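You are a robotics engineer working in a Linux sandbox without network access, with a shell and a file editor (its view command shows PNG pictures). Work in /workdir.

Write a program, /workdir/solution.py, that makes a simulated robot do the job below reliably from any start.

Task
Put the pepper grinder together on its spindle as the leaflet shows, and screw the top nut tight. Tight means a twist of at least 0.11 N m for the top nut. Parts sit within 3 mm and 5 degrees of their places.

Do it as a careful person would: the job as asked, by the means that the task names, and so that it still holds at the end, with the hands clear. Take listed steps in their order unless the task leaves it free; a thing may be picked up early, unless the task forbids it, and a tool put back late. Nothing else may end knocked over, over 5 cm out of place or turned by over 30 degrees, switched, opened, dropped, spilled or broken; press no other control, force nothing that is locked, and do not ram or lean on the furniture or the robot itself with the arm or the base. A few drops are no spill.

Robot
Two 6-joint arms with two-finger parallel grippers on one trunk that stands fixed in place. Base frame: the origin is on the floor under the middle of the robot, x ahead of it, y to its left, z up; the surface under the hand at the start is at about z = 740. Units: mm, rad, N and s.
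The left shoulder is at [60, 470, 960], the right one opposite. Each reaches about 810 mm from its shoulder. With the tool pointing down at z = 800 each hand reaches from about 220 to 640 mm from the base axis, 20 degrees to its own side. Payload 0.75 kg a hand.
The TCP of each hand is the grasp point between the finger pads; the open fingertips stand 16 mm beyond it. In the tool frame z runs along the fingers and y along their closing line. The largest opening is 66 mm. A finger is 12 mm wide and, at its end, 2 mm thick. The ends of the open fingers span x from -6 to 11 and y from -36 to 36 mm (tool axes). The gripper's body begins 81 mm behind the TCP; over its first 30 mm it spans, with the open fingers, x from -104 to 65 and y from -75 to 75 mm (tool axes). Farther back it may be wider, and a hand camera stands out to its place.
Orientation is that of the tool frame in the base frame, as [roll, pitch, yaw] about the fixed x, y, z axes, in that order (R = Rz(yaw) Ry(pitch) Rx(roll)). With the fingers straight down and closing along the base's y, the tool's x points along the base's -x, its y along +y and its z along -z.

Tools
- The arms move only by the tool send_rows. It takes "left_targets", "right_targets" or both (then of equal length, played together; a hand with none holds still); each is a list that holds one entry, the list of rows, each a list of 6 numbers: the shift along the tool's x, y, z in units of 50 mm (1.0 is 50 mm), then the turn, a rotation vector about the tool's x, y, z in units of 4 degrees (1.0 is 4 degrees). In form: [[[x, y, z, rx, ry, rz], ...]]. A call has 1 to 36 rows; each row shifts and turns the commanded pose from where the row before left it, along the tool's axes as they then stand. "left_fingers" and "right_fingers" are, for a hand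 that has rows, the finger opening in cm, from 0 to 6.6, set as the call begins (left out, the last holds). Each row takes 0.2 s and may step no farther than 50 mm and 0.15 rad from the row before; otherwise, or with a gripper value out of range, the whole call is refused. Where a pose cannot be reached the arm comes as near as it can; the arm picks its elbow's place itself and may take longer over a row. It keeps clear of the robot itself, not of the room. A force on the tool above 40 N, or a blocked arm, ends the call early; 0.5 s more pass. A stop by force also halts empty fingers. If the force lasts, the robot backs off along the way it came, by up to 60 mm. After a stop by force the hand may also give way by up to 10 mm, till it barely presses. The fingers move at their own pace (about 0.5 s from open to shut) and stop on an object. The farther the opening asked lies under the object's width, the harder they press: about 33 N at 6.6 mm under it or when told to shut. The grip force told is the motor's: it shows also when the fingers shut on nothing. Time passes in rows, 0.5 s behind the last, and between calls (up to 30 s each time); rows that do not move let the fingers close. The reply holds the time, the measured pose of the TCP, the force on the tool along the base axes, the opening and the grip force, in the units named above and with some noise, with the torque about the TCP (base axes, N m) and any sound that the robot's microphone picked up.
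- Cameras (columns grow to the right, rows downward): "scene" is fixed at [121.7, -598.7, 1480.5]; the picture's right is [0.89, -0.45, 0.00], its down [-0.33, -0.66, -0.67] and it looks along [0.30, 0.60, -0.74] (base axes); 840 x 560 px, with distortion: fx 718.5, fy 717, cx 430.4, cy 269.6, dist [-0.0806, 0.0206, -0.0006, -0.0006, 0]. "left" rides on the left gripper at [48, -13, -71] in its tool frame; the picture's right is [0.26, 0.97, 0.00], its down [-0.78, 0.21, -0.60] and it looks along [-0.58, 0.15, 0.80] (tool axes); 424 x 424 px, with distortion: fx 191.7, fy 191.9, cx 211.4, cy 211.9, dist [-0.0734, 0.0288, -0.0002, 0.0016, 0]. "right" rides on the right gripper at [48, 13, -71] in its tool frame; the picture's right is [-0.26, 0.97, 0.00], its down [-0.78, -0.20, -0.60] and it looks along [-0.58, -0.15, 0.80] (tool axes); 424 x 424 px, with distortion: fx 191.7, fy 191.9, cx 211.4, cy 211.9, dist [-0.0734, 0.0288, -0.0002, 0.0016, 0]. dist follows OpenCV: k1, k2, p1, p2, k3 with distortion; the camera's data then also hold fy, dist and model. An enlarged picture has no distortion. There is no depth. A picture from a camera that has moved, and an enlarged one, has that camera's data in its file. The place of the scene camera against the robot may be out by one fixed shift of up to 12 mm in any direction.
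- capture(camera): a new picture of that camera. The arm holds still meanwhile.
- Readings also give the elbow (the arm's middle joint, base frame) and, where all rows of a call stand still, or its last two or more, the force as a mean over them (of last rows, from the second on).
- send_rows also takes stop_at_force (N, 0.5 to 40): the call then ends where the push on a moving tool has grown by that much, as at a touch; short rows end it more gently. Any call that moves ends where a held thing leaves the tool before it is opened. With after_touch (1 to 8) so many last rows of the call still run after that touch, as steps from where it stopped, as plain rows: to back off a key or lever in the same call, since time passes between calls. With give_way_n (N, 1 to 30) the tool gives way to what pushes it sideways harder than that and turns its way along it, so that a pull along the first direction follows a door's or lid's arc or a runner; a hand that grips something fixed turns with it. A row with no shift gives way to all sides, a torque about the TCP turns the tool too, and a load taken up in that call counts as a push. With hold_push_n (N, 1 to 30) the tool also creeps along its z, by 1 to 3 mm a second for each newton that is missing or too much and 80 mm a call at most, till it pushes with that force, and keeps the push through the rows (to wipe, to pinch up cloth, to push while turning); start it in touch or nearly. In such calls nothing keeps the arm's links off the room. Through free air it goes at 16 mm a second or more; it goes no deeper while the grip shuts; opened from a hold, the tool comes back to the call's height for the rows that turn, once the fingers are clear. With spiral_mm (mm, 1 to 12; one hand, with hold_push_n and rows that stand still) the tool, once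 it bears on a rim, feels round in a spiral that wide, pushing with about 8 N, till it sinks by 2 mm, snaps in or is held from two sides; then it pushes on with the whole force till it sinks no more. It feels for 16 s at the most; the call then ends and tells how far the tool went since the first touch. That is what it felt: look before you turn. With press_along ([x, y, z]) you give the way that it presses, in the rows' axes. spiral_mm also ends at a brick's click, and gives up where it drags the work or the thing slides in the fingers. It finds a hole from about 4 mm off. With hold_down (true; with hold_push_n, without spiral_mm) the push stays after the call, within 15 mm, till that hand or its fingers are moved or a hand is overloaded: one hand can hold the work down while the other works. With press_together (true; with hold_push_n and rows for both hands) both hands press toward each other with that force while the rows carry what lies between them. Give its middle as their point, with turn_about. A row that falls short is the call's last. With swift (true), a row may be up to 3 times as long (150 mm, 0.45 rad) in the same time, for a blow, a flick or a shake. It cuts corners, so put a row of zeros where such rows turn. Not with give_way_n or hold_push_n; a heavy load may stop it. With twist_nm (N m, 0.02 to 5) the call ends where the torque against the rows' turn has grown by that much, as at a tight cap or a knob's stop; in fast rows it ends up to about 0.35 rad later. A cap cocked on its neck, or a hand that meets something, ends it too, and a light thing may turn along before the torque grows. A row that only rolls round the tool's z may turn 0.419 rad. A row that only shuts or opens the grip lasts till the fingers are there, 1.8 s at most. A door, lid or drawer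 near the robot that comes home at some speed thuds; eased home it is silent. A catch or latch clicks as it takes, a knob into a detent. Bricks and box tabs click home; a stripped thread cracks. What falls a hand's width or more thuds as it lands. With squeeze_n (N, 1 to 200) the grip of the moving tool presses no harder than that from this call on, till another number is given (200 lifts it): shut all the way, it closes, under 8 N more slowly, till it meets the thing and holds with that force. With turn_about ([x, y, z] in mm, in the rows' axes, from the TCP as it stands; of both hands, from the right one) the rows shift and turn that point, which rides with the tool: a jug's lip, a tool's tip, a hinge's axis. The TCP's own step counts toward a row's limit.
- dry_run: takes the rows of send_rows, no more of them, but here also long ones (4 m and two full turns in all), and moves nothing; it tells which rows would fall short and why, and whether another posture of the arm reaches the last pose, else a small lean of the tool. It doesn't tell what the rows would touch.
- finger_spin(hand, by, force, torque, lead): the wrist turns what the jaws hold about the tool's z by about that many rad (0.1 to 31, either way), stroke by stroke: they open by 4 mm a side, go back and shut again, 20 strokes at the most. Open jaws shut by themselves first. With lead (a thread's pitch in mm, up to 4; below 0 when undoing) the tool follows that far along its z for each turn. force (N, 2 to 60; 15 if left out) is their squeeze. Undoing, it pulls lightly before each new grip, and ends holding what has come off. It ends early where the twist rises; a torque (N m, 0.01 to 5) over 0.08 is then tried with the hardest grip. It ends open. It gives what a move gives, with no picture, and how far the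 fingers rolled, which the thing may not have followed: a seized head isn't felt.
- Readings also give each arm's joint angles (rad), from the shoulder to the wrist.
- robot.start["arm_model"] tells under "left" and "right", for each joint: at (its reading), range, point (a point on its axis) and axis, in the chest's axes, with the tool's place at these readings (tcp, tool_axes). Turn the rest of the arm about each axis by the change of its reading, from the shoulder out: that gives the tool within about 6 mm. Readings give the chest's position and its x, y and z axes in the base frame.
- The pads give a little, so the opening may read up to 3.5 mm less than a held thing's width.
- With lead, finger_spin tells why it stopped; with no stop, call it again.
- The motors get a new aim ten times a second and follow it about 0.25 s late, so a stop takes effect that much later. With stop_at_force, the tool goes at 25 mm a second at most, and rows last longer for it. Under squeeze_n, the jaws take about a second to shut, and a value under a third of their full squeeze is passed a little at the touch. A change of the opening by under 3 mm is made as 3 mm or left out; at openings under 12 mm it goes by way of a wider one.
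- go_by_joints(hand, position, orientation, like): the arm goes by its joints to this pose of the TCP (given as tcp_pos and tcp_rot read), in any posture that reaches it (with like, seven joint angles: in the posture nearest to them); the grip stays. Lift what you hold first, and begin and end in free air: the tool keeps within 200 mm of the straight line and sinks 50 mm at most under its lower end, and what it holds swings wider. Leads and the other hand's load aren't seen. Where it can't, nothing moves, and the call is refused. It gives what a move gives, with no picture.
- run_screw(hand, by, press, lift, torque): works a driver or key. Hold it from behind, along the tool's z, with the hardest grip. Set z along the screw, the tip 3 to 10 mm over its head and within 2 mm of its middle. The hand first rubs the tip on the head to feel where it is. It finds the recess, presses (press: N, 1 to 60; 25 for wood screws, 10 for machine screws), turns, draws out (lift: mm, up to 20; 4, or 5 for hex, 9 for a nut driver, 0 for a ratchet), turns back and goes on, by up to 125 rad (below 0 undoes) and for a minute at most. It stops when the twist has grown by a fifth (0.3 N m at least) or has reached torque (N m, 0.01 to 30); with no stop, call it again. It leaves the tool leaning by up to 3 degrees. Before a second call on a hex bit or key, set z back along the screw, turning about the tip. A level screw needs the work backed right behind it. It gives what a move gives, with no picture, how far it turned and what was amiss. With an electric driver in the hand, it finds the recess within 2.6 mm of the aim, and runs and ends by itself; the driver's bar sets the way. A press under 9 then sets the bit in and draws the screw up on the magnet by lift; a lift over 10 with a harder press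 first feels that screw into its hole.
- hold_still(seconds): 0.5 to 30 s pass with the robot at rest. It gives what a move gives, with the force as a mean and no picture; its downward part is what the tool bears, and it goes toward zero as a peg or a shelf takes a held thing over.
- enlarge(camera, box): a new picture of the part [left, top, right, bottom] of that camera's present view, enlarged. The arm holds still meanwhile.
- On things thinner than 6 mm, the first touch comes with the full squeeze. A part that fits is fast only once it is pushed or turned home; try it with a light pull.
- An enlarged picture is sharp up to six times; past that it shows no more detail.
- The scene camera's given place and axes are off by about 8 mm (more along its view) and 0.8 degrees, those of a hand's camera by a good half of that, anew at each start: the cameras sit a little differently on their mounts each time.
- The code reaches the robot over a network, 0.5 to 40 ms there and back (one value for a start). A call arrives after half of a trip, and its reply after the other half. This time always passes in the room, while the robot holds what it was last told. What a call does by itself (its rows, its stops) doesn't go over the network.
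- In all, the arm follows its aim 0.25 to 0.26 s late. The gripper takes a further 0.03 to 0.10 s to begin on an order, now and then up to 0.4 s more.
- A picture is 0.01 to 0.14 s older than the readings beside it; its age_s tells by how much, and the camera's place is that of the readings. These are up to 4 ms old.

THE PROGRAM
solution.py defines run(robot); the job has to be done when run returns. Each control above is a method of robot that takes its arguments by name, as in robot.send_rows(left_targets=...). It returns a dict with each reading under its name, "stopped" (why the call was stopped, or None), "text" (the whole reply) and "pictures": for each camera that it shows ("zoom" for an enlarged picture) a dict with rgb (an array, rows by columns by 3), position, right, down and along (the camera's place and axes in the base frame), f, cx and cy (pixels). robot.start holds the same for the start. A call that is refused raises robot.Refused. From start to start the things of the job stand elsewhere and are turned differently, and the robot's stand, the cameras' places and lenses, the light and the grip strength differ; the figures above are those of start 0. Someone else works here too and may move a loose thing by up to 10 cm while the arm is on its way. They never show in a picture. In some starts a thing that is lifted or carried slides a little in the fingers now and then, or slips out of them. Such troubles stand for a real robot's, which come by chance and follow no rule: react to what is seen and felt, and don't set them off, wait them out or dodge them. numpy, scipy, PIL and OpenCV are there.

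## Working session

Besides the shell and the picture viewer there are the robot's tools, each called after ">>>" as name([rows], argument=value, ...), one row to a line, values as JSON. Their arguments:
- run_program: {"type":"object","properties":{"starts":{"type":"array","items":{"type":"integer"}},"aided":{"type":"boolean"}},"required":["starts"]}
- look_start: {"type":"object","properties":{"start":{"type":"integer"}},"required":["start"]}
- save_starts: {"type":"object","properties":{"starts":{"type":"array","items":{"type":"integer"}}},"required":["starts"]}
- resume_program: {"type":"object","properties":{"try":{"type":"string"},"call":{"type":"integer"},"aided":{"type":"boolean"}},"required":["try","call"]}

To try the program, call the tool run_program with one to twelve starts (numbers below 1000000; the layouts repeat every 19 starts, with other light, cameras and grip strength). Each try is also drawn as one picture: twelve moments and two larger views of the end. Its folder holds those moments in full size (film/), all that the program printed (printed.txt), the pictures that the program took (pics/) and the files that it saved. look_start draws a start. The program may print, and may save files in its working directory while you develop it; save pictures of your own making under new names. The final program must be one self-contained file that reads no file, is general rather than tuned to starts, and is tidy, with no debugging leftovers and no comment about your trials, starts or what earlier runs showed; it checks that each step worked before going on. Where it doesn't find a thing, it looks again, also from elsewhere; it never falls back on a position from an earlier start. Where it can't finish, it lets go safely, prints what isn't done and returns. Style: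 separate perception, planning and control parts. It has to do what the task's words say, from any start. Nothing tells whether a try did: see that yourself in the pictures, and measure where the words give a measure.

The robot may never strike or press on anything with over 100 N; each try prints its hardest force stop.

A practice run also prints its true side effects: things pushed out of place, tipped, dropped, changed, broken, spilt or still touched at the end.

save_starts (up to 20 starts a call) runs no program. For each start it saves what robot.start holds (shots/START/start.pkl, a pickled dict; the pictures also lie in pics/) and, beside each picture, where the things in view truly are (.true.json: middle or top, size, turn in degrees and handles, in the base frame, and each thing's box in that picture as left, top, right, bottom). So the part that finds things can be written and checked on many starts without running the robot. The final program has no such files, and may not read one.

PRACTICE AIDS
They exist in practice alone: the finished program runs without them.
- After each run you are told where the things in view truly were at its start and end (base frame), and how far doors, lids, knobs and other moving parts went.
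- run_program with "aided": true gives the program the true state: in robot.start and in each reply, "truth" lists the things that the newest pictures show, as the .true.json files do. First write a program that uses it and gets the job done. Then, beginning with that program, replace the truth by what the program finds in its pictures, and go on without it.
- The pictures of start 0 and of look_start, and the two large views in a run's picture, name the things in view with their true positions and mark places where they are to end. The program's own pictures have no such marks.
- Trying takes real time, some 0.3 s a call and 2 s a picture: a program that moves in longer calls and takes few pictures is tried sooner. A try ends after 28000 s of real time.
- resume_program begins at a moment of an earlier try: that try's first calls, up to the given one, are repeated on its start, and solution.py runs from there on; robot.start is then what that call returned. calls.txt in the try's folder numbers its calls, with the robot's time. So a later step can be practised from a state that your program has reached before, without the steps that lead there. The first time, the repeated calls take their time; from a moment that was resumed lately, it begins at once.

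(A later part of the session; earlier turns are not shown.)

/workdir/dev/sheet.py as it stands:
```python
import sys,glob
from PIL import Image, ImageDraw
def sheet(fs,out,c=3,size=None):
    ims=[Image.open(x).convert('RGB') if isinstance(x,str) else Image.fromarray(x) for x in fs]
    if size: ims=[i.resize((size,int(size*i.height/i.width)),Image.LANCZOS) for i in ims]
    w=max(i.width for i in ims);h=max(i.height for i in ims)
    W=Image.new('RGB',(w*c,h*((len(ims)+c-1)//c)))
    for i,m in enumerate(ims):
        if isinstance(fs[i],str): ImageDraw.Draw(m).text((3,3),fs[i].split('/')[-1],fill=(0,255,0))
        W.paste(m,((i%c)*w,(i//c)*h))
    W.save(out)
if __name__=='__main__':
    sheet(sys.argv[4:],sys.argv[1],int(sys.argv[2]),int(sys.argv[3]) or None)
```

```bash
cd /workdir && cat src/d_world.py
```

```text
# ======================================================================================
# Perception: where the arms, the cameras and the parts truly are
# ======================================================================================

class ArmModel:
    """An arm's geometry with its errors: six joint offsets, and the camera's shift and turn on its mount."""

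    SPREAD = np.r_[np.radians([1.5, 1.5, 1.5, 4, 3, 4]), 5, 5, 5, np.radians([0.4, 0.4, 0.4])]

    def __init__(self, start, side):
        self.kinematics = Kinematics(start["arm_model"][side], np.array(start["chest position"]))
        self.given_mount = inverse(reported_pose(start, side)) @ Picture(start["pictures"][side]).reported
        self.errors = np.zeros(12)
        self.seen_tcp = None

    @property
    def mount(self):
        return pose(turn(self.errors[9:]) @ self.given_mount[:3, :3], self.given_mount[:3, 3] + self.errors[6:9])

    def tcp_miss(self):
        return np.zeros(3) if self.seen_tcp is None else transform(self.mount, self.seen_tcp)

    def tool(self, motor_angles):
        return self.kinematics.tool(motor_angles + self.errors[:6])

    def motor_angles(self, tool):
        return self.kinematics.angles(tool) - self.errors[:6]


class View:
    """What a hand's camera sees from where the hand stands now. Places are in the base frame."""

    def __init__(self, robot, side, model, opening):
        self.robot, self.side, self.model, self.opening = robot, side, model, opening
        self.wide = Picture(robot.capture(camera=side)["pictures"][side])
        self.angles = model.kinematics.angles(self.wide.reported @ inverse(model.given_mount))
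        self.classes = colour_classes(self.wide)
        self.zooms = []

    @property
    def tool(self):
        return self.model.tool(self.angles)

    @property
    def camera(self):
        return self.tool @ self.model.mount

    def fingers(self, margin=0.02):
        return finger_shadow(self.model.mount, self.opening, margin)

    def zoom(self, points):
        """An enlarged picture of these points of the camera's frame."""
        pixels = np.clip(self.wide.project(points), 0, self.wide.size - 1)
        half = np.clip(np.ptp(pixels, axis=0).max() / 2 + 8, 35, self.wide.size.min() / 2 - 1)
        for size, picture in self.zooms:
            if size < 1.3 * half and picture.shows(picture.project(points), 12).all():
                return picture
        middle = np.clip((pixels.min(0) + pixels.max(0)) / 2, half, self.wide.size - 1 - half)
        box = [int(edge) for edge in (*(middle - half), *(middle + half))]
        self.zooms.append((half, Picture(self.robot.enlarge(camera=self.side, box=box)["pictures"]["zoom"])))
        return self.zooms[-1][1]

    def locate(self, solid, place, reach, others=(), depth=2.0, tilt=0.004):
        """Fit a solid that lies within reach of this place. others are the (solid, place) that may hide it."""
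        hidden = self.hidden_by(others)
        place = inverse(self.camera) @ place
        if reach > 3:
            place = slide(self.wide, solid, place, hidden, reach)
        seen = outline(self.wide, solid, place, hidden).points
        if len(seen) < 8:
            return Fit(self.camera @ place, 0.0)
        zoom = self.zoom(seen)
        scales = 1 + np.linspace(-1, 1, 5) * depth / np.linalg.norm(seen.mean(0))
        fit = refine([zoom], solid, slide(zoom, solid, place, hidden, 2.5, scales), hidden, depth, tilt)
        return Fit(self.camera @ fit.place, fit.score)

    def hidden_by(self, others):
        """A test for the points of the camera's frame that the fingers or these (solid, place) hide."""
        fingers = self.fingers()
        frames = [(solid, inverse(place) @ self.camera) for solid, place in others]
        return lambda points: np.any([fingers(points)] + [solid.hides(transform(frame, points), frame[:3, 3])
                                                          for solid, frame in frames], 0)

    def search(self, names, doubt, rotations=(np.eye(3),)):
        """All parts of these names that are seen on the table, as (name, fit in the camera's frame).
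        doubt is the share by which the camera's aim and distances may be out."""
        camera, hidden = self.camera, self.fingers(0.02 + doubt / 2)
        scales = 1 + doubt * np.linspace(-2, 2, 5)
        rough = []
        for name in names:
            solid = BARE_FOOT if name == "foot" else SOLIDS[name]
            matches = [match for rotation in rotations for match in colour_matches(
                self.wide, self.classes, camera, solid, PARTS[name].colours, rotation, hidden, 4)]
            for colour, place in sorted(matches, key=lambda match: -match[0])[:4 + len(rotations)]:
                place = slide(self.wide, solid, inverse(camera) @ place, hidden, 3 + 0.3 * solid.radius, scales)
                fit = refine([self.wide], solid, place, hidden, doubt * np.linalg.norm(place[:3, 3]), doubt)
                if colour * fit.score > 0.36:
                    rough.append((name, solid, colour, fit.place))
        close = []
        for name, solid, colour, place in rough:
            zoom = self.zoom(transform(place, solid.shell()))
            place = slide(zoom, solid, place, hidden, 2.5, 1 + doubt * np.linspace(-1.5, 1.5, 7))
            fit = refine([zoom], solid, place, hidden, doubt * np.linalg.norm(place[:3, 3]) / 2, doubt / 2)
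            close.append((name, solid, fit._replace(score=fit.score * np.sqrt(colour))))
        found = []
        for name, solid, fit in sorted(close, key=lambda entry: -entry[2].score):
            sight = unit(transform(fit.place, UP * solid.height / 2))
            size = solid.radius / np.linalg.norm(fit.place[:3, 3])
            if fit.score > MIN_FIND and all(angle_between(sight, other) > 0.8 * max(size, big) for _, _, other, big in found):
                found.append((name, fit, sight, size))
        return [entry[:2] for entry in found]


MIN_FIND = 0.35

Sighting = namedtuple("Sighting", "side angles mark height point")


class Calibration:
    """Finds both arms' errors from sightings of marks: parts that stand still on the table."""

    def __init__(self, start):
        self.models = {side: ArmModel(start, side) for side in SIDES}
        self.marks, self.sightings = [], []

    def add_mark(self, position):
        self.marks.append(np.array(position[:2]))
        return len(self.marks) - 1

    def add(self, view, mark, place, height):
        """Note that the point at this height on the axis of place (in the camera's frame) stands over the mark."""
        self.sightings.append(Sighting(view.side, view.angles, mark, height, transform(place, height * UP)))

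    def misses(self, marks):
        """By how many standard deviations each sighting is out, in the camera's frame."""
        sides, angles, index, heights, seen = (np.array(column) for column in zip(*self.sightings))
        points = np.c_[marks[index], TABLE_Z + heights, np.ones(len(index))]
        expected = np.zeros_like(seen)
        for side, model in self.models.items():
            own = sides == side
            expected[own] = (inverse(model.tool(angles[own]) @ model.mount) @ points[own, :, None])[:, :3, 0]
        ranges = np.linalg.norm(expected, axis=1, keepdims=True)
        across = (unit(expected) - unit(seen)) * ranges / (0.2 + 0.001 * ranges)
        along = (ranges - np.linalg.norm(seen, axis=1, keepdims=True)) / (1.0 + 0.02 * ranges)
        return np.c_[across, along]

    def solve(self, tolerances=(1.5,)):
        """Fit errors and marks; sightings that are out by much more than the tolerance count for little."""
        def unpack(values):
            for model, errors in zip(self.models.values(), values[:24].reshape(2, 12)):
                model.errors = errors * ArmModel.SPREAD
            return values[24:].reshape(-1, 2)

        def residuals(values, weights):
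            sightings = self.misses(unpack(values)) * weights
            fingers = [model.tcp_miss() / 0.2 for model in self.models.values()]
            return np.r_[sightings.ravel(), np.ravel(fingers), values[:24], (values[24:] - before) / 100]

        before = np.ravel(self.marks)
        values = np.r_[np.ravel([model.errors / ArmModel.SPREAD for model in self.models.values()]), before]
        for tolerance in np.repeat(tolerances, 2):
            out = np.linalg.norm(self.misses(unpack(values)), axis=1, keepdims=True)
            weights = 1.5 / tolerance / np.sqrt(1 + (out / tolerance) ** 2)
            values = least_squares(residuals, values, args=(weights,), max_nfev=4, method="trf", x_scale="jac").x
        self.marks = list(unpack(values))


class World:
    """What is known of the table: the parts' places, what is on the spindle and where the leaflets begin."""

    def __init__(self, start):
        self.calibration = Calibration(start)
        self.places, self.marks, self.stack = {}, {}, []
        self.area, self.wall = None, None

    def bodies(self, *leave_out):
        """(solid, place) of all that stands on the table."""
        loose = [(SOLIDS[name], place) for name, place in self.places.items() if name not in leave_out]
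        fitted = [(SOLIDS[name], self.seat(name)) for name in self.stack if name not in leave_out]
        return loose + fitted

    def seat(self, name):
        return shifted(self.places["foot"], PARTS[name].seat * UP)

    def survey(self, looks):
        """Calibrate both arms and place the parts, from (view, what was found in it) of many looks."""
        finds = [(view, name, fit) for view, found in looks for name, fit in found]
        self.choose(finds, 45.0)
        self.calibration.solve((60, 20, 6, 1.5))
        for side, model in self.calibration.models.items():
            own = [view for view, _ in looks if view.side == side]
            model.seen_tcp = find_tcp([view.wide for view in own], model.mount, own[0].opening)
        self.calibration.solve()
        self.choose(finds, 5.0)
        self.calibration.solve()
        self.places = {name: standing(self.calibration.marks[mark]) for name, mark in self.marks.items()}
        corners = np.vstack([transform(place, solid.shell()) for solid, place in self.bodies()])[:, :2]
        self.area = np.array([corners.min(0), corners.max(0)])
        self.wall = self.find_wall([view for view, _ in looks])

    def choose(self, finds, radius):
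        """Give each name the spot on which most finds of it agree within radius."""
        calibration = self.calibration
        calibration.marks, calibration.sightings, self.marks = [], [], {}
        names, scores = np.array([name for _, name, _ in finds]), np.array([fit.score for _, _, fit in finds])
        spots = np.array([on_table(view.camera, transform(fit.place, mark_height(name) * UP), mark_height(name))
                          for view, name, fit in finds])
        near = np.linalg.norm(spots[:, None] - spots, axis=-1) < radius
        agree = near & (names[:, None] == names)
        taken = np.zeros(len(finds), bool)
        for best in np.argsort(-(agree @ scores)):
            name = str(names[best])
            if name not in self.marks and not taken[best] and (agree[best].sum() > 1 or scores[best] > SURE):
                self.marks[name] = calibration.add_mark(spots[agree[best]].mean(0))
                taken |= np.linalg.norm(spots - spots[best], axis=1) < 12
                for view, _, fit in (finds[i] for i in np.flatnonzero(agree[best])):
                    calibration.add(view, self.marks[name], fit.place, mark_height(name))

    def find_wall(self, views):
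        """The x at which the bare wood ends behind the parts."""
        (_, right), (far, left) = self.area
        xs = far + np.arange(0, 250, 3.0)
        points = np.stack(np.broadcast_arrays(xs[:, None], np.arange(right, left, 10.0), TABLE_Z), -1)
        wood, seen = np.zeros((2,) + points.shape[:2])
        for view in views:
            local = transform(inverse(view.camera), points.reshape(-1, 3))
            pixels = view.wide.project(local)
            shown = view.wide.shows(pixels) & (unit(local)[:, 2] > 0.6) & ~view.fingers(0.05)(local)
            seen += shown.reshape(seen.shape)
            wood += (shown & (view.wide.at(view.classes, pixels) <= SHADE)).reshape(seen.shape)
        ended = (wood < 0.4 * seen).mean(1) > 0.3
        return xs[ended.argmax()] - 3 if ended.any() else xs[-1]

    def note(self, view, name, place):
        """Take in a close look at a part on the table."""
        self.places[name] = place
        if place[2, 2] > 0.99:
            if name not in self.marks or np.linalg.norm(self.calibration.marks[self.marks[name]] - place[:2, 3]) > 3:
                self.marks[name] = self.calibration.add_mark(place[:2, 3])

    def gone(self, view):
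        """The parts at whose places the view shows bare wood."""
        names = []
        for name, place in self.places.items():
            solid = BARE_FOOT if name == "foot" else SOLIDS[name]
            middle = UP * solid.height / 2
            points = transform(inverse(view.camera) @ place, middle + 0.7 * (solid.shell(count=8) - middle))
            pixels = view.wide.project(points)
            shown = view.wide.shows(pixels) & (unit(points)[:, 2] > 0.6) & ~view.fingers(0.05)(points)
            if shown.all() and (view.wide.at(view.classes, pixels) == WOOD).mean() > 0.8:
                names.append(name)
        return names


SURE = 0.6


def mark_height(name):
    return (BARE_FOOT if name == "foot" else SOLIDS[name]).height


def standing(spot):
    return pose(position=[spot[0], spot[1], TABLE_Z])


def on_table(camera, point, height):
    """x and y at which the ray to a point of the camera's frame is at this height over the table."""
    ray = camera[:3, :3] @ point
    return (camera[:3, 3] + ray * (TABLE_Z + height - camera[2, 3]) / ray[2])[:2]


def crossing(sights):
    """The point that best fits these (eye, point): sharply across each line of sight, loosely along it."""
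    weights = [np.eye(3) - 0.99 * np.outer(unit(point - eye), unit(point - eye)) for eye, point in sights]
    return np.linalg.solve(sum(weights), sum(weight @ point for weight, (_, point) in zip(weights, sights)))
```

```bash
cd /workdir && cat src/e_plan.py src/f_arm.py
```

```text
# ======================================================================================
# Planning
# ======================================================================================

FULL_OPENING = 66.0
MAX_REACH = 598.0
YAWS = np.radians(np.arange(-180, 180, 10))
TILTS = np.radians([0, 10, 20, 30, 35])
PAD_X = 2.0

Grasp = namedtuple("Grasp", "cost side tool")


def box_points(*spans, step=10.0):
    """Points on the faces of a box."""
    axes = [np.linspace(low, high, int(np.ceil(abs(high - low) / step)) + 1) for low, high in spans]
    points = np.stack(np.meshgrid(*axes), -1).reshape(-1, 3)
    return points[(points[..., None] == np.array(spans)).any((1, 2))]


def body_points(side):
    """The hand without its fingers, in the tool frame: rail, camera, bracket and wrist."""
    camera = -13 * SIDES[side]
    return np.vstack([box_points((-36, 16), (-75, 75), (-108, -81)),
                      box_points((16, 66), (camera - 11, camera + 11), (-92, -68)),
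                      box_points((-106, -25), (-32, 32), (-152, -106), step=14),
                      box_points((-35, 35), (-35, 35), (-230, -108), step=18)])


def finger_points(opening):
    slices = []
    for z in np.arange(18.5, -82, -10):
        grown = min((18.5 - z) / 70, 1)
        slices.append(box_points((-5 - 30 * grown, 9 + 15 * grown), (0, 3 + 27 * grown), (z, z)))
    finger = np.vstack(slices) + [0, opening / 2, 0]
    return np.vstack([finger, finger * [1, -1, 1]])


def open_width(name):
    """The finger opening with which a part is approached and let go."""
    return min(FULL_OPENING, grip_width(name) + 20)


def grip_width(name):
    solid = SOLIDS[name]
    return 2 * (solid.r[-3] if name == "foot" else solid.radius)


def grip_poses(name, place, rotations):
    """The tool's poses, so turned, that have the part between the pads."""
    part = PARTS[name]
    return pose(rotations, transform(place, part.grip * UP) - rotations @ [PAD_X, 0, part.pad])


def hover_height(name):
    """How far over its grip the hand looks at a part."""
    return 40.0 if name == "foot" else max(40.0, SOLIDS[name].height - PARTS[name].grip + 35)


class Planner:
    """Chooses arms, grips, spots and routes that can be reached and keep clear of things."""

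    def __init__(self, world):
        self.world, self.models = world, world.calibration.models
        self.bodies = {side: body_points(side) for side in SIDES}

    def strain(self, side, tools):
        """How hard these poses are for the arm: 0 is easy, above 1 is not to be tried."""
        model = self.models[side]
        kinematics, angles = model.kinematics, model.motor_angles(tools)
        reach = np.linalg.norm(kinematics.wrist(tools) - kinematics.shoulder, axis=-1)
        spare = np.minimum(angles - kinematics.limits[:, 0], kinematics.limits[:, 1] - angles).min(-1)
        return np.max([(reach - MAX_REACH) / 50 + 1, (0.35 - spare) / 0.25, (0.6 - angles[..., 4]) / 0.35,
                       (np.abs(angles[..., 3]) - 1.0) / 0.6, 0 * reach], 0)

    def posts(self, bodies):
        """Upright cylinders (x, y, radius, top) round these (solid, place)."""
        posts = []
        for solid, place in bodies:
            for piece in (BARE_FOOT, SPINDLE_END) if solid is SOLIDS["foot"] else (solid,):
                shell = transform(place, piece.shell(count=8))
                middle = (shell.min(0) + shell.max(0))[:2] / 2
                posts.append((*middle, np.linalg.norm(shell[:, :2] - middle, axis=1).max(), shell[:, 2].max()))
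        return posts

    def clearance(self, side, tools, opening, posts, load=np.zeros((0, 3))):
        """The least room that the hand, its load and the forearm have at each of these poses."""
        kinematics = self.models[side].kinematics
        own = np.vstack([self.bodies[side], finger_points(opening), load])
        points = own @ tools[:, :3, :3].transpose(0, 2, 1) + tools[:, None, :3, 3]
        elbows, wrists = kinematics.links(kinematics.angles(tools))[0], kinematics.wrist(tools)
        forearm = wrists[:, None] + np.linspace(0, 1, 12)[:, None] * (elbows - wrists)[:, None]
        room = points[:, :len(self.bodies[side]), 2].min(1) - TABLE_Z
        for cloud, thickness in ((points, 0), (forearm, 40)):
            x, y, z = np.moveaxis(cloud, -1, 0).astype(np.float32)
            recess = np.maximum(np.minimum(0.3 * (z - TABLE_Z), 0.7 * (LEAFLET_TOP - z)), 0)
            gaps = np.maximum(self.world.wall + recess - x, z - LEAFLET_TOP)
            for post_x, post_y, radius, top in posts:
                gaps = np.minimum(gaps, np.maximum(np.hypot(x - post_x, y - post_y) - radius, z - top))
            room = np.minimum(room, gaps.min(1) - thickness)
        return room

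    def costs(self, side, tools, rises, opening, posts):
        """The cost of working at each pose and at these heights over it; infinite where that is not possible."""
        flat = tools.reshape(-1, 4, 4)
        strain = np.max([self.strain(side, shifted(flat, rise * UP)) for rise in rises], 0)
        costs, able = np.full(len(flat), np.inf), strain <= 1
        strain = strain + 0.1 * np.abs(self.models[side].motor_angles(flat)[:, 5])
        if able.any():
            room = self.clearance(side, shifted(flat[able], min(rises) * UP), opening, posts)
            costs[able] = np.where(room > 7, strain[able] ** 2 + 3 * np.clip(1 - room / 28, 0, 1) ** 2, np.inf)
        return costs.reshape(tools.shape[:-2])

    def table_costs(self, side, name, place, bodies):
        """Poses and costs, by tilt and yaw, of gripping a part at this place."""
        tools = grip_poses(name, place, hand_turn(YAWS, TILTS[:, None]))
        return tools, self.costs(side, tools, (0, hover_height(name)), open_width(name), self.posts(bodies))

    def stop_height(self, side, name, tool):
        """How high a part's bottom is over the table when the hand can follow it no farther down the spindle."""
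        part = PARTS[name]
        body = (self.bodies[side] - [PAD_X, 0, part.pad]) @ tool[:3, :3].T
        overhead = body[np.hypot(body[:, 0], body[:, 1]) < 13, 2].min(initial=np.inf)
        return max(part.seat + 1.0, SPINDLE_TOP + 6 - overhead - part.grip)

    def spindle_costs(self, side, name, foot, bodies):
        """Poses (with the part on the spindle's tip) and costs, by tilt and yaw, of threading a part."""
        tools = grip_poses(name, shifted(foot, SPINDLE_TOP * UP), hand_turn(YAWS, TILTS[:, None]))
        costs = np.full(tools.shape[:2], np.inf)
        for row, tilt in enumerate(TILTS[:1] if name == "nut" else TILTS):
            low = self.stop_height(side, name, tools[row, 0]) - SPINDLE_TOP
            lean = abs(np.degrees(tilt) - PARTS[name].lean) / 30
            costs[row] = lean + self.costs(side, tools[row], (low, low / 2, 20), open_width(name), self.posts(bodies))
        return tools, costs

    def fitting(self, name, place, foot, bodies):
        """The best grasp of a part at this place with which it can go onto the spindle; None if there is none."""
        grasps = []
        for side in SIDES:
            tools, costs = self.table_costs(side, name, place, bodies + [(SOLIDS["foot"], foot)])
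            if np.isfinite(costs).any():
                costs = costs + self.spindle_costs(side, name, foot, bodies)[1].min(1, keepdims=True)
                grasps.append(Grasp(costs.min(), side, tools.reshape(-1, 4, 4)[costs.argmin()]))
        return min((grasp for grasp in grasps if np.isfinite(grasp.cost)), key=lambda grasp: grasp.cost, default=None)

    def carrying(self, name, spot):
        """The best grasp of a part with which it can be stood on this spot; None if there is none."""
        grasps, bodies = [], self.world.bodies(name)
        for side in SIDES:
            tools, costs = self.table_costs(side, name, self.world.places[name], bodies)
            costs = costs + self.table_costs(side, name, spot, bodies)[1].min(1, keepdims=True)
            grasps.append(Grasp(costs.min(), side, tools.reshape(-1, 4, 4)[costs.argmin()]))
        return min((grasp for grasp in grasps if np.isfinite(grasp.cost)), key=lambda grasp: grasp.cost, default=None)

    def free_spots(self, name, count):
        """Roomy spots among the parts, near the middle between the arms, the best first."""
        radius = SOLIDS[name].radius
        (near, right), (far, left) = self.world.area + [[radius], [-radius]]
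        spots = np.stack(np.meshgrid(np.arange(near, far, 8), np.arange(right, left, 8)), -1).reshape(-1, 2)
        room = np.min([np.linalg.norm(spots - post[:2], axis=1) - post[2] - radius
                       for post in self.posts(self.world.bodies(name))], 0)
        merit = np.minimum(room, 50) - 0.3 * np.maximum(spots[:, 0] - 320, 0) - 0.2 * np.abs(spots[:, 1])
        merit[room < 12] = -np.inf
        chosen = []
        while len(chosen) < count and np.isfinite(merit.max(initial=-np.inf)):
            chosen.append(spots[merit.argmax()])
            merit[np.linalg.norm(spots - chosen[-1], axis=1) < 35] = -np.inf
        return [standing(spot) for spot in chosen]

    def job_cost(self, foot):
        """The cost of fitting all parts with the foot at this place; a part that needs a new grip counts high."""
        total, names = 0.0, [name for name in PARTS if name in self.world.places and name != "foot"]
        for index, name in enumerate(names):
            bodies = self.world.bodies("foot", *names[:index + 1])
            grasp = self.fitting(name, self.world.places[name], foot, bodies)
            if grasp is None:
                threading = min(self.spindle_costs(side, name, foot, bodies)[1].min() for side in SIDES)
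            total += grasp.cost if grasp else 5 + min(threading, 100)
        return total

    def work_spot(self):
        """Where to move the foot and with which grasp; None if it stands well enough."""
        best, move = self.job_cost(self.world.places["foot"]) - 4, None
        for spot in self.free_spots("foot", 8):
            grasp = self.carrying("foot", spot)
            if grasp and grasp.cost < best:
                cost = grasp.cost + self.job_cost(spot)
                if cost < best:
                    best, move = cost, (spot, grasp)
        return move

    def relay(self, name):
        """A spot from which the part can be fitted, and the grasp that takes it there."""
        options = []
        for spot in self.free_spots(name, 14):
            grasp = self.carrying(name, spot)
            onward = grasp and self.fitting(name, spot, self.world.places["foot"], self.world.bodies(name, "foot", *self.world.stack))
            if onward:
                options.append((grasp.cost + onward.cost, spot, grasp))
        if not options:
            raise Failure(f"no hand can bring the {PARTS[name].title} to the spindle")
        return min(options, key=lambda option: option[0])[1:]

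    def tip_looks(self, side, name, hold, tool):
        """Two poses near this one, in which the held part is on the tip, from which the camera sees the tip past it."""
        model, solid = self.models[side], SOLIDS[name]
        tip = transform(tool, hold[:3, 3])
        end = tip + np.array([(x, y, z) for x in (-5, 5) for y in (-5, 5) for z in (4, -15)])
        sideways, fingers = tool[:3, 1], finger_shadow(model.mount, grip_width(name), 0.04)
        shifts = np.array([up * UP + across * sideways + out * np.cross(sideways, UP) for up in (22, 30, 40, 55)
                           for across in (-25, -12, 0, 12, 25) for out in (-20, 0, 15, 30, 45)])
        tools = shifted(tool, shifts)
        room = self.clearance(side, tools, grip_width(name), self.posts(self.world.bodies()))
        able = (self.strain(side, tools) < 1.05) & (room > 10)
        for index in np.flatnonzero(able):
            camera, part = tools[index] @ model.mount, inverse(tools[index] @ hold)
            able[index] = not (fingers(transform(inverse(camera), end)).any()
                               or solid.hides(transform(part, end), transform(part, camera[:3, 3])).any())
        if not able.any():
            raise Failure("the spindle's tip cannot be looked at")
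        tools, lengths = tools[able], np.linalg.norm(shifts[able], axis=1)
        sights = unit((tools @ model.mount)[:, :3, 3] - tip)
        merit = np.minimum(angle_between(sights[:, None], sights), 0.45) - (1.2 * lengths + lengths[:, None]) / 500
        return tools[list(np.unravel_index(merit.argmax(), merit.shape))]

    def heading(self, side, tool):
        """The hand's yaw, counted the way round that the wrist can turn."""
        waist = self.models[side].kinematics.angles(tool)[0]
        return waist + (np.arctan2(-tool[0, 1], tool[1, 1]) - waist + np.pi) % (2 * np.pi) - np.pi

    def leg(self, side, start, end, step):
        """Poses about step apart from start to end, drawn in where they lie beyond the arm's reach."""
        kinematics = self.models[side].kinematics
        swing = self.heading(side, end) - self.heading(side, start)
        turning = abs(swing) + angle_between(start[:3, 2], turn(-swing * UP) @ end[:3, 2])
        count = int(np.ceil(max(np.linalg.norm(end[:3, 3] - start[:3, 3]) / step, turning / 0.12, 1e-3)))
        shares = np.arange(1, count + 1) / count
        tools = between(start, pose(turn(-swing * UP) @ end[:3, :3], end[:3, 3]), shares)
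        tools[:, :3, :3] = turn(shares[:, None] * swing * UP) @ tools[:, :3, :3]
        out = kinematics.wrist(tools) - kinematics.shoulder
        level = np.linalg.norm(out[:, :2], axis=1)
        excess = np.maximum(level - np.sqrt(MAX_REACH ** 2 - out[:, 2] ** 2), 0)
        return shifted(tools, -excess[:, None] * unit(out * [1, 1, 0]))

    def route(self, side, start, goal, opening, step, load=np.zeros((0, 3))):
        """The lowest way from start to goal that keeps clear, or else the clearest one."""
        posts, options = self.posts(self.world.bodies()), []
        ends = self.clearance(side, np.array([start, goal]), opening, posts, load).min()
        for height, back in itertools.product((0, 810, 870, 950, 1000, 1060), (0, 70)):
            rise, fall = (shifted(end, max(height - end[2, 3], 0) * UP) for end in (start, goal))
            across = self.leg(side, rise, fall, 10)
            stations = [start, rise, shifted(across[len(across) // 2], [-back, 0, 0]), fall, goal]
            tools = np.vstack([self.leg(side, a, b, step) for a, b in zip(stations, stations[1:])
                               if not np.allclose(a, b)] or [goal[None]])
            room = min(self.clearance(side, tools, opening, posts, load).min(), 25, ends)
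            options.append((room - 10 * max(self.strain(side, tools).max() - 1.4, 0), tools))
            if options[-1][0] >= min(25, ends) - 1:
                break
        room, tools = max(options, key=lambda option: option[0])
        if room < min(3, ends - 5):
            raise Failure(f"the {side} hand has no clear way")
        return tools


# ======================================================================================
# Control
# ======================================================================================

ROW_SHIFT, ROW_TURN, MAX_ROWS = 50.0, np.radians(4), 36


class Arm:
    """Moves one hand to true poses, making up for the joints' offsets, sag and friction."""

    def __init__(self, robot, side, model):
        self.robot, self.side, self.model = robot, side, model
        self.command = reported_pose(robot.start, side)
        self.trim = np.zeros(6)
        self.width = FULL_OPENING
        self.read(robot.start)

    def read(self, reply):
        self.reply = reply
        self.angles = self.model.kinematics.angles(reported_pose(reply, self.side))
        self.opening = reply[self.side + "_opening"]

    @property
    def tool(self):
        """Where the hand is."""
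        return self.model.tool(self.angles)

    @property
    def aim(self):
        """Where the hand was last sent."""
        return self.model.tool(self.model.kinematics.angles(self.command) - self.trim)

    def view(self):
        view = View(self.robot, self.side, self.model, self.opening)
        self.angles = view.angles
        return view

    def follow(self, tools, width=None, **options):
        """Pass through these poses, one to a row. False if the robot stopped on the way."""
        commands = [self.command]
        for command in self.model.kinematics.tool(self.model.motor_angles(np.array(tools)) + self.trim):
            step = inverse(commands[-1]) @ command
            count = int(max(np.linalg.norm(step[:3, 3]) / 48, np.linalg.norm(turn_vector(step[:3, :3])) / 0.145)) + 1
            commands.extend(between(commands[-1], command, np.arange(1, count + 1) / count))
        steps = inverse(np.array(commands[:-1])) @ np.array(commands[1:])
        rows = np.c_[steps[:, :3, 3] / ROW_SHIFT, turn_vector(steps[:, :3, :3]) / ROW_TURN].tolist()
        if width is not None:
            self.width = width
            options[self.side + "_fingers"] = width / 10
        for first in range(0, len(rows), MAX_ROWS):
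            self.read(self.robot.send_rows(**{self.side + "_targets": [rows[first:first + MAX_ROWS]]}, **options))
            if self.reply["stopped"]:
                self.command, self.trim = reported_pose(self.reply, self.side), np.zeros(6)
                return False
        self.command = commands[-1]
        return True

    def travel(self, tools, width=None):
        """Follow a route and come to rest gently."""
        before = tools[-2] if len(tools) > 1 else self.aim
        self.trim = np.zeros(6)
        return self.follow([*tools[:-1], *between(before, tools[-1], [0.6, 0.9, 1.0])], width)

    def straight(self, goal, step, **options):
        start = self.aim
        count = int(np.linalg.norm(goal[:3, 3] - start[:3, 3]) / step) + 1
        return self.follow(between(start, goal, np.arange(1, count + 1) / count), **options)

    def fingers(self, width, **options):
        self.follow([self.aim] * 2, width, **options)

    def correct(self, gain):
        """Learn from how far the hand has come to rest off its aim."""
        self.trim += gain * (self.model.motor_angles(self.aim) - self.angles)

    def settle(self, goal, point, rise, tolerance, tries=8):
        """Come down on the goal until this point of the tool frame is there, each time making up for the last miss.

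        Small corrections would stick in the joints' friction; a fresh approach repeats well.
        """
        for attempt in range(tries):
            if not self.follow([shifted(goal, share * rise * UP) for share in (1, 1, 0.6, 0.25, 0)]):
                return False
            miss = transform(self.tool, point) - transform(goal, point)
            if np.hypot(*miss[:2]) < tolerance * (1 + attempt / tries) and abs(miss[2]) < 1.0 + attempt / tries:
                return True
            self.correct(1.0 if attempt == 0 else 0.6)
        return np.hypot(*miss[:2]) < 3 * tolerance
```

```bash
cd /workdir && cat src/g_task.py dev/dbg.py dev/mk.sh
```

```text
# ======================================================================================
# The job
# ======================================================================================

# x, y (to the hand's own side), z, yaw (likewise) and tilt in degrees
SURVEY = [(340, 330, 1030, 0, 15), (420, 300, 1035, -90, 5), (420, 200, 1035, -150, 0), (390, 0, 1030, -50, 20),
          (380, 100, 1030, -10, 28), (320, 90, 1030, 0, 0), (340, 80, 1030, 70, 0), (330, 150, 970, -20, 35)]
PARKING = (280, 450, 1050, 0, 0)
FREE_STEP, LOADED_STEP = 45.0, 28.0
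MIN_FIT = 0.3


class Setback(Exception):
    """A step did not work out and is to be begun again."""


def station(side, x, y, z, yaw, tilt):
    sign = SIDES[side]
    return pose(hand_turn(sign * np.radians(yaw), np.radians(tilt)), [x, sign * y, z])


class Job:
    def __init__(self, robot):
        self.robot = robot
        self.world = World(robot.start)
        self.planner = Planner(self.world)
        self.arms = {side: Arm(robot, side, model) for side, model in self.world.calibration.models.items()}
        self.working = None
        self.held, self.hold = None, None

    def run(self):
        self.survey()
        move = self.planner.work_spot()
        if move:
            self.attempt("foot", lambda: self.carry("foot", *move))
        for name in list(PARTS)[1:]:
            self.attempt(name, lambda: self.fit(name))
        self.use(None)

    def attempt(self, name, step):
        for _ in range(6):
            try:
                return step()
            except Setback as setback:
                print(f"{PARTS[name].title}: {setback}")
                self.recover()
        raise Failure(f"the {PARTS[name].title} could not be put in its place")

    def recover(self):
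        if self.held:
            raise Failure("held")

    # ---- moving about

    def survey(self):
        looks = []
        for arm in self.arms.values():
            start = arm.aim
            arm.straight(pose(start[:3, :3], [min(start[0, 3], 300), start[1, 3] + 30 * SIDES[arm.side], 1045]), FREE_STEP)
            arm.travel(self.planner.leg(arm.side, arm.aim, station(arm.side, *PARKING), FREE_STEP), FULL_OPENING)
        for side, arm in self.arms.items():
            for where in SURVEY:
                arm.travel(self.planner.leg(side, arm.aim, station(side, *where), FREE_STEP))
                view = arm.view()
                looks.append((view, view.search(PARTS, 0.06)))
            arm.straight(shifted(arm.aim, 70 * UP), FREE_STEP)
            arm.travel(self.planner.leg(side, arm.aim, station(side, *PARKING), FREE_STEP))
        self.world.survey(looks)

    def use(self, side):
        """Park the arm that has worked unless it is this one, and give this one."""
        if self.working not in (None, side):
            self.go(self.arms[self.working], station(self.working, *PARKING))
        self.working = side
        return self.arms.get(side)

    def go(self, arm, goal, width=None):
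        load = transform(self.hold, SOLIDS[self.held].shell()) if self.held else np.zeros((0, 3))
        opening = max(arm.opening, width or 0)
        route = self.planner.route(arm.side, arm.aim, goal, opening, LOADED_STEP if self.held else FREE_STEP, load)
        if not arm.travel(route, width):
            raise Setback(f"the hand was stopped on its way ({arm.reply['stopped']})")

    # ---- picking up and putting down

    def look_at(self, view, name):
        """Where the loose part stands exactly."""
        world = self.world
        solid = BARE_FOOT if name == "foot" else SOLIDS[name]
        fit = view.locate(solid, world.places[name], 8, world.bodies(name))
        if fit.score < MIN_FIT:
            raise Setback("it is not where it was")
        world.note(view, name, fit.place)
        world.calibration.add(view, world.marks[name], inverse(view.camera) @ fit.place, mark_height(name))
        return fit.place

    def pick(self, name, grasp):
        arm, pad = self.use(grasp.side), np.array([PAD_X, 0, PARTS[name].pad])
        self.go(arm, shifted(grasp.tool, hover_height(name) * UP), open_width(name))
        arm.correct(1.0)
        place = self.look_at(arm.view(), name)
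        goal = grip_poses(name, place, grasp.tool[:3, :3])
        arm.straight(shifted(goal, 8 * UP), 12)
        arm.correct(1.0)
        if not arm.settle(goal, pad, 14, 0.6 if name == "nut" else 1.0):
            raise Setback("the fingers did not come to it")
        arm.fingers(0)
        if abs(arm.opening + 1.8 - grip_width(name)) > 3:
            arm.fingers(open_width(name))
            arm.straight(shifted(goal, hover_height(name) * UP), 20)
            raise Setback("the fingers did not close on it")
        self.held, self.hold = name, between_pads(name, inverse(arm.tool) @ place)
        del self.world.places[name]
        self.world.marks.pop(name, None)
        arm.straight(shifted(goal, 35 * UP), 8)
        self.measure_hold(arm.view())
        return arm

    def measure_hold(self, view):
        """Find how the part sits in the fingers."""
        name = self.held
        if abs(view.opening + 1.8 - grip_width(name)) > 3:
            self.held = None
            raise Setback("it slipped out of the fingers")
        fit = view.locate(SOLIDS[name], view.tool @ self.hold, 2, depth=1.0, tilt=0.02)
        if fit.score < MIN_FIT:
            raise Setback("it is not seen in the fingers")
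        self.hold = inverse(view.tool) @ fit.place

    def upright(self, rotation, bottom):
        """The tool's pose, turned about like this, that holds the part upright with its bottom there."""
        rotation = turn_onto(rotation @ self.hold[:3, 2], UP) @ rotation
        return pose(rotation, bottom - rotation @ self.hold[:3, 3])

    def best_turn(self, arm, tools, costs):
        """Of the planner's poses by tilt and yaw, the best rotation for the grip that the hand has."""
        row = np.abs(TILTS - np.arccos(-self.hold[2, 2])).argmin()
        if not np.isfinite(costs[row].min()):
            raise Setback("the hand cannot reach there with this grip")
        return tools[row, costs[row].argmin(), :3, :3]

    def carry(self, name, spot, grasp):
        arm = self.pick(name, grasp)
        rotation = self.best_turn(arm, *self.planner.table_costs(arm.side, name, spot, self.world.bodies()))
        self.go(arm, self.upright(rotation, spot[:3, 3] + 35 * UP))
        arm.correct(1.0)
        self.measure_hold(arm.view())
        goal = self.upright(rotation, spot[:3, 3])
        arm.straight(shifted(goal, 10 * UP), 10)
        arm.correct(1.0)
        arm.settle(shifted(goal, 3 * UP), self.hold[:3, 3], 12, 2.0)
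        arm.straight(shifted(goal, -2 * UP), 2)
        self.world.places[name] = standing(transform(arm.tool, self.hold[:3, 3]))
        self.let_go(arm, hover_height(name))
        self.look_at(arm.view(), name)

    def let_go(self, arm, rise):
        arm.fingers(open_width(self.held))
        self.held = None
        arm.straight(shifted(arm.aim, rise * UP), 15)

    # ---- the spindle

    def fit(self, name):
        world = self.world
        grasp = self.planner.fitting(name, world.places[name], world.places["foot"], world.bodies(name, "foot", *world.stack))
        if grasp is None:
            self.carry(name, *self.planner.relay(name))
            return self.fit(name)
        arm = self.pick(name, grasp)
        rotation = self.best_turn(arm, *self.planner.spindle_costs(
            arm.side, name, world.places["foot"], world.bodies("foot", *world.stack)))
        if name == "nut":
            return self.screw(arm, rotation)
        for _ in range(5):
            tip = self.sight_tip(arm, rotation)
            if self.enter(arm, rotation, tip):
                break
        else:
            raise Setback("it did not go onto the spindle")
        self.lower(arm, rotation, tip)
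        world.stack.append(name)
        self.let_go(arm, tip[2] + 45 - arm.aim[2, 3])
        self.check_seat(arm.view(), name)

    def sight_tip(self, arm, rotation):
        """Where the spindle's tip is, from a look at it from either side."""
        world, name = self.world, self.held
        sights = []
        for tool in self.planner.tip_looks(arm.side, name, self.hold, self.upright(
                rotation, world.places["foot"][:3, 3] + SPINDLE_TOP * UP)):
            self.go(arm, tool)
            view = arm.view()
            self.measure_hold(view)
            load = [(SOLIDS[name], view.tool @ self.hold)]
            others = load + world.bodies("foot")
            base = view.locate(BARE_FOOT, world.places["foot"], 8, others + [(SPINDLE_ROD, world.places["foot"])])
            if base.score > MIN_FIT:
                world.places["foot"] = standing(base.place[:2, 3])
            end = view.locate(SPINDLE_END, world.places["foot"], 3, others, depth=1.0)
            if end.score < MIN_FIT:
                raise Setback("the spindle's tip is not seen")
            sights.append((view.camera[:3, 3], transform(end.place, SPINDLE_TOP * UP)))
        tip = crossing(sights)
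        world.places["foot"] = standing(tip)
        return tip

    def enter(self, arm, rotation, tip):
        """Set the held part over the tip and push it on a little way."""
        bottom = self.hold[:3, 3]
        arm.follow([self.upright(rotation, tip + height * UP) for height in (25, 25, 25, 18, 12, 10)])
        arm.correct(1.0)
        if not arm.settle(self.upright(rotation, tip + 2 * UP), bottom, 16, 0.5 if SOLIDS[self.held].r[0] < 5 else 2):
            return False
        for depth in (2, 4.5, 7):
            arm.straight(self.upright(rotation, tip - depth * UP), 2)
            if transform(arm.tool, bottom)[2] < tip[2] - 3:
                return True
        arm.straight(self.upright(rotation, tip + 25 * UP), 10)
        return False

    def lower(self, arm, rotation, tip):
        """Follow the spindle down as far as the hand can."""
        name, bottom = self.held, self.hold[:3, 3]
        low = tip[2] - SPINDLE_TOP + self.planner.stop_height(arm.side, name, pose(rotation))
        heights = np.linspace(tip[2] - 7, low, int((tip[2] - 7 - low) / 25) + 2)[1:]
        for height in heights:
            arm.straight(self.upright(rotation, np.r_[tip[:2], height]), 6)
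            if transform(arm.tool, bottom)[2] > height + 6:
                break
            arm.correct(0.5)

    def check_seat(self, view, name):
        world = self.world
        fit = view.locate(SOLIDS[name], world.seat(name), 4, world.bodies(name))

    def screw(self, arm, rotation):
        tip = self.sight_tip(arm, rotation)
        raise Failure("nut")


def between_pads(name, hold):
    """A part's pose in the tool frame once the pads have centred it and set it square to them."""
    grip = transform(hold, PARTS[name].grip * UP) * [1, 0, 1]
    rotation = turn_onto(hold[:3, 2], unit(hold[:3, 2] * [1, 0, 1])) @ hold[:3, :3]
    return pose(rotation, grip - PARTS[name].grip * rotation[:, 2])


def run(robot):
    try:
        Job(robot).run()
    except Failure as failure:
        print("Not done:", failure)


# ---- development only
import pickle, time, sys, traceback
np.set_printoptions(precision=2, suppress=True, linewidth=220)
LOG = []; FITS = []; TAG = ['']; OUT = open('out.txt', 'w'); TRUTH = {}; NCALL = [0]; KEEP = True
_N={'pepper grinder foot':'foot','cone burr':'cone','ring burr':'ring','spindle bush':'bush','pepper grinder barrel':'barrel','spindle guide':'guide','pepper grinder head':'head','brass collar':'collar','top nut':'nut'}
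def say(*a): print(NCALL[0], *a, file=OUT, flush=True)
class Tap:
    def __init__(s, robot):
        s._r = robot; s.start = robot.start; s.Refused = robot.Refused
    def __getattr__(s, name):
        f = getattr(s._r, name)
        def call(**kw):
            r = f(**kw); NCALL[0] += 1
            TRUTH.update({_N[t['name']]: t for t in r.get('truth', []) or [] if t['name'] in _N})
            o = dict(r)
            o['pictures'] = {c: {k: (cv2.imencode('.png', v)[1] if k == 'rgb' else v) for k, v in p.items()} for c, p in r.get('pictures', {}).items()}
            LOG.append(dict(name=name, kw=kw, r=o, tag=TAG[-1]))
            if r.get('stopped'): say('   STOPPED', name, r['stopped'])
            for l in r['text'].split('\n'):
                if 'sound' in l or 'heard' in l: say('   ', l)
            return r
        return call
def tru(n):
    t = TRUTH.get(n); return t and (t['centre'], t['tilt'])
def wrap(cls, name, after=None, tag=True):
    f = getattr(cls, name)
    def g(self, *a, **k):
        if tag: TAG.append(name)
        try: r = f(self, *a, **k)
        finally:
            if tag: TAG.pop()
        if after: after(self, r, *a, **k)
        return r
    setattr(cls, name, g)
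def sname(so): return next((n for n, s in [*SOLIDS.items(), ('base', BARE_FOOT), ('tip', SPINDLE_END)] if s is so), '?')
def deg(a): return np.degrees(a)
def _loc(v, f, so, place, reach, others=(), **k):
    c = UP * (167 if so is SPINDLE_END else so.height / 2)
    say('    locate', TAG[-1], sname(so), '%.2f' % f.score, transform(f.place, c), 'd', transform(f.place, c) - transform(place, c), 'tilt %.1f' % deg(angle_between(f.place[:3, 2], place[:3, 2])))
    FITS.append(dict(call=len(LOG), tag=TAG[-1], name=sname(so), score=f.score, guess=inverse(v.camera) @ place, fit=inverse(v.camera) @ f.place, camera=v.camera, mount=v.model.mount, opening=v.opening, others=[(sname(s), inverse(v.camera) @ p) for s, p in others]))
wrap(View, 'locate', _loc, False)
def _fol(a, r, tools, *x, **k):
    say('      %s %s rows %d' % (a.side[0], TAG[-1], len(tools)), a.tool[:3, 3], 'miss', a.tool[:3, 3] - tools[-1][:3, 3], deg(turn_vector(a.tool[:3, :3] @ tools[-1][:3, :3].T)).round(1), 'F', np.array(a.reply[a.side + '_contact_force']).round(), 'op', a.opening)
wrap(Arm, 'follow', _fol, False)
wrap(Arm, 'settle')
def _surv(j, r):
    say('survey', {n: p[:2, 3].round() for n, p in j.world.places.items()}, 'wall', j.world.wall)
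    for s, m in j.world.calibration.models.items(): say(s, deg(m.errors[:6]), m.errors[6:9])
wrap(Job, 'survey', _surv)
wrap(Job, 'pick', lambda j, r, n, g: say('PICKED', n, g.side, 'tilt %.0f yaw %.0f' % (deg(np.arccos(-g.tool[2, 2])), deg(np.arctan2(-g.tool[0, 1], g.tool[1, 1]))), 'grip at', transform(j.hold, PARTS[n].grip * UP), 'axis', j.hold[:3, 2], tru(n)))
wrap(Job, 'measure_hold', lambda j, r, v: say('    hold', transform(j.hold, PARTS[j.held].grip * UP), deg(np.arctan2(j.hold[:2, 2], -j.hold[2, 2]))))
wrap(Job, 'sight_tip', lambda j, r, *a: say('  TIP', r, tru('foot')))
wrap(Job, 'enter', lambda j, r, *a: say('  ENTER', j.held, r))
wrap(Job, 'check_seat', lambda j, r, v, n: say('SEAT', n, tru(n), tru('foot')))
for n in ('lower', 'carry', 'look_at', 'go', 'let_go', 'screw'): wrap(Job, n)
_run = run
def run(robot):
    robot = Tap(robot); _print = print
    globals()['print'] = lambda *a, **k: _print(*a, **k) if 'file' in k else (say('PRINT', *a), _print(*a))
    try: _run(robot)
    except Exception: say(traceback.format_exc()); _print(traceback.format_exc()[-300:])
    finally: pickle.dump(dict(start=robot.start, log=LOG, fits=FITS), open('log.pkl', 'wb'))
#!/bin/bash
# mk.sh extra... : solution.py = src + extras
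cd /workdir; cat src/*.py "$@" > solution.py; python3 -c "import ast;ast.parse(open('solution.py').read())"; wc -l solution.py
```

```bash
cd /workdir && grep -v " rows " runs/012_start11/out.txt | tail -30; tail -25 runs/012_start3/out.txt; cat dev/replay.py dev/lib.py
```

```text
250   TIP [340.09  -5.2  907.72] ([339.0, -1.0, 823.0], 0)
256   ENTER bush True
261     locate check_seat bush 0.77 [339.43  -5.19 789.55] d [-0.67  0.01  0.55] tilt 0.2
261 SEAT bush ([339.0, -2.0, 789.0], 0) ([339.0, -1.0, 823.0], 0)
264     locate look_at barrel 0.71 [417.43 233.62 788.09] d [-0.09 -1.26  0.59] tilt 0.5
274     locate measure_hold barrel 0.76 [410.79 235.79 808.35] d [-0.29 -0.29 -0.41] tilt 0.4
274     hold [ 3.18 -0.27  4.26] [-20.35   0.16]
274 PICKED barrel left tilt 20 yaw -70 grip at [ 3.18 -0.27  4.26] axis [-0.35  0.   -0.94] ([409.0, 241.0, 808.0], 1)
277     locate measure_hold barrel 0.72 [340.87 -58.44 966.97] d [-0.05  0.08  0.09] tilt 0.0
277     hold [ 3.24 -0.29  4.14] [-20.34   0.14]
278     locate sight_tip base 0.63 [338.52  -4.64 750.73] d [-1.58  0.57  1.23] tilt 0.0
278     locate sight_tip tip 0.45 [339.42  -5.65 906.66] d [ 0.91 -1.02 -0.34] tilt 0.3
281     locate measure_hold barrel 0.72 [368.99  -8.72 964.62] d [ 0.01 -0.03 -0.04] tilt 0.0
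281     hold [ 3.23 -0.26  4.19] [-20.34   0.19]
282     locate sight_tip base 0.75 [338.74  -4.21 750.26] d [0.23 0.43 0.76] tilt 0.1
283     locate sight_tip tip 0.54 [339.63  -5.22 908.12] d [ 0.89 -1.01  1.12] tilt 0.1
283   TIP [339.63  -5.68 906.53] ([339.0, -1.0, 823.0], 0)
293   ENTER barrel True
303     locate check_seat barrel 0.74 [339.11  -4.9  801.96] d [-0.52  0.78  0.46] tilt 0.5
303 SEAT barrel ([339.0, -1.0, 801.0], 0) ([339.0, -1.0, 823.0], 0)
307     locate look_at guide 0.82 [451.88 -72.41 747.12] d [-0.59 -0.22 -0.38] tilt 0.2
315     locate measure_hold guide 0.94 [447.43 -76.1  763.94] d [1.   1.06 0.39] tilt 0.9
315     hold [ 1.02  0.66 13.35] [-19.29   0.16]
315 PICKED guide right tilt 20 yaw 20 grip at [ 1.02  0.66 13.35] axis [-0.33  0.   -0.94] ([449.0, -73.0, 764.0], 1)
318     locate measure_hold guide 0.92 [335.32  29.51 937.8 ] d [ 0.03  0.02 -0.01] tilt 0.0
318     hold [ 1.    0.64 13.37] [-19.25   0.16]
319     locate sight_tip base 0.17 [336.87  -2.73 750.28] d [-2.77  2.95  0.78] tilt 0.1
320     locate sight_tip tip 0.20 [338.84  -4.58 906.37] d [-0.79  1.1  -0.63] tilt 0.1
320 PRINT spindle guide: the spindle's tip is not seen
320 PRINT Not done: held
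450       r pick rows 4 [ 435.49 -312.62  770.94] miss [0.5  0.59 0.77] [ 0.2 -0.1  0.3] F [-5. -2.  4.] op 40.7
451       r settle rows 5 [ 435.45 -312.35  762.39] miss [0.46 0.86 0.23] [0.  0.1 0.4] F [-6. -3.  4.] op 40.7
452       r settle rows 5 [ 436.74 -313.04  762.68] miss [1.75 0.17 0.51] [-0.  -0.3 -0.2] F [-3. -2.  4.] op 40.7
453       r settle rows 5 [ 436.77 -312.67  763.1 ] miss [1.78 0.55 0.93] [ 0.1 -0.4 -0. ] F [0. 0. 4.] op 40.7
454       r settle rows 5 [ 433.91 -313.7   760.66] miss [-1.08 -0.48 -1.51] [-0.2  0.5 -0. ] F [-4. -2.  4.] op 40.7
455       r settle rows 5 [ 436.65 -312.87  763.19] miss [1.66 0.34 1.02] [ 0.1 -0.4 -0. ] F [ 0. -0.  5.] op 40.7
456       r settle rows 5 [ 433.95 -313.34  761.28] miss [-1.04 -0.13 -0.88] [-0.   0.2  0. ] F [-3. -1.  4.] op 40.7
457       r settle rows 5 [ 435.07 -313.2   761.9 ] miss [ 0.08  0.01 -0.27] [ 0.1 -0.1  0. ] F [-1. -1.  4.] op 40.7
458       r pick rows 2 [ 435.14 -313.21  761.78] miss [ 0.15  0.   -0.39] [-0.  -0.1  0. ] F [1. 1. 4.] op 19.1
459       r pick rows 5 [ 429.86 -314.96  785.91] miss [ -5.14  -1.74 -11.26] [-0.4  1.1  0.1] F [ 3.  2. -8.] op 19.1
461     locate measure_hold nut 0.56 [ 427.87 -315.85  774.04] d [ 0.11  0.45 -1.31] tilt 0.7
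461     hold [ 1.87  0.36 13.92] [0.17 0.61]
461 PICKED nut right tilt 0 yaw 20 grip at [ 1.87  0.36 13.92] axis [ 0.    0.01 -1.  ] ([423.0, -317.0, 774.0], 1)
462       r go rows 18 [440.96 -53.91 950.78] miss [-1.99 -1.3  -0.39] [ 0.   0.1 -0. ] F [-15. -18.  -5.] op 19.1
464     locate measure_hold nut 0.81 [439.37 -55.68 939.96] d [-0.22 -0.21  0.88] tilt 0.8
464     hold [ 2.18  0.38 13.03] [ 0.24 -0.2 ]
465     locate sight_tip base 0.34 [444.9  -79.49 748.45] d [-0.83  2.75 -1.05] tilt 0.0
466     locate sight_tip tip 0.61 [444.59 -78.94 908.53] d [-0.3   0.56  1.53] tilt 0.0
467       r go rows 5 [471.74 -90.01 936.79] miss [ -3.34   0.9  -13.85] [-0.6  1.2  0.1] F [20. 19.  3.] op 19.1
469     locate measure_hold nut 0.72 [469.99 -91.64 925.64] d [ 0.1   0.05 -0.26] tilt 0.3
469     hold [ 2.07  0.35 13.29] [-0.01 -0.16]
470     locate sight_tip base 0.11 [444.71 -76.7  748.88] d [-0.19  2.79 -0.62] tilt 0.0
471     locate sight_tip tip 0.47 [444.71 -79.06 907.18] d [-0.18  0.43  0.18] tilt 0.1
471   TIP [444.8  -79.07 907.61] ([439.0, -81.0, 823.0], 0)
471 PRINT Not done: nut
import sys; sys.path.insert(0,'/workdir/dev')
from lib import *
load_src(globals())
class Fake:
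    def __init__(s,p): s.p=p
    def capture(s,camera): return dict(pictures={camera:s.p['p']})
class RView(View):
    def __init__(s,p,zs,model,opening=66):
        View.__init__(s,Fake(p),p['side'],model,opening); s.zs=[Picture(z['p']) for z in zs]; s.rec=p
    def zoom(s,points):
        best=max(s.zs+[s.wide],key=lambda z:z.focal[0]*z.shows(z.project(points)).mean()**6)
        return best
def views(run,tag=None):
    D,P=load(run); M={s:ArmModel(D['start'],s) for s in SIDES}; V=[]
    for i,p in enumerate(P):
        if p['zoom'] or (tag and not p['tag'].startswith(tag)): continue
        zs=[]
        for z in P[i+1:]:
            if not z['zoom']: break
            zs.append(z)
        V.append(RView(p,zs,M[p['side']],p['r'][p['side']+'_opening']))
    T={NAMES[t['name']]:np.array(t['centre']) for t in D['start']['truth'] if t['name'] in NAMES}
    for p in P:
        for n,t in p['truth'].items(): T.setdefault(n,np.array(t['centre']))
    return D,M,V,T
def draw(pic,solid,place,hidden=lambda p:np.zeros(len(p),bool),im=None,col=(0,255,0),k=1):
    if im is None: im=cv2.resize(pic.rgb.astype(np.uint8),None,fx=k,fy=k,interpolation=cv2.INTER_CUBIC)
    for u,v in (outline(pic,solid,place,hidden).pixels+.5)*k-.5: cv2.circle(im,(int(u*16),int(v*16)),12,col,-1,cv2.LINE_AA,4)
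    return im
import pickle,sys,glob,os,time
sys.path.insert(0,'/workdir/dev')
from sheet import sheet
def load_src(g,*names):
    for f in sorted(glob.glob('/workdir/src/*.py')):
        if not names or os.path.basename(f)[0] in names: exec(compile(open(f).read(),f,'exec'),g)
import numpy as np, cv2
np.set_printoptions(precision=2,suppress=True,linewidth=200)
NAMES={'pepper grinder foot':'foot','cone burr':'cone','ring burr':'ring','spindle bush':'bush','pepper grinder barrel':'barrel','spindle guide':'guide','pepper grinder head':'head','brass collar':'collar','top nut':'nut'}
def load(run):
    D=pickle.load(open(f'/workdir/runs/{run}/log.pkl','rb')); last=D['start']; pics=[]
    for i,l in enumerate(D['log']):
        if 'time_s' in l['r']: last=l['r']
        for c,p in l['r']['pictures'].items():
            p=dict(p); p['rgb']=cv2.imdecode(p['rgb'],cv2.IMREAD_UNCHANGED)
            pics.append(dict(i=i,side=l['kw'].get('camera'),zoom=c=='zoom',p=p,tag=l['tag'],r=last,truth={NAMES[t['name']]:t for t in l['r'].get('truth',[]) or [] if t['name'] in NAMES}))
    return D,pics
```

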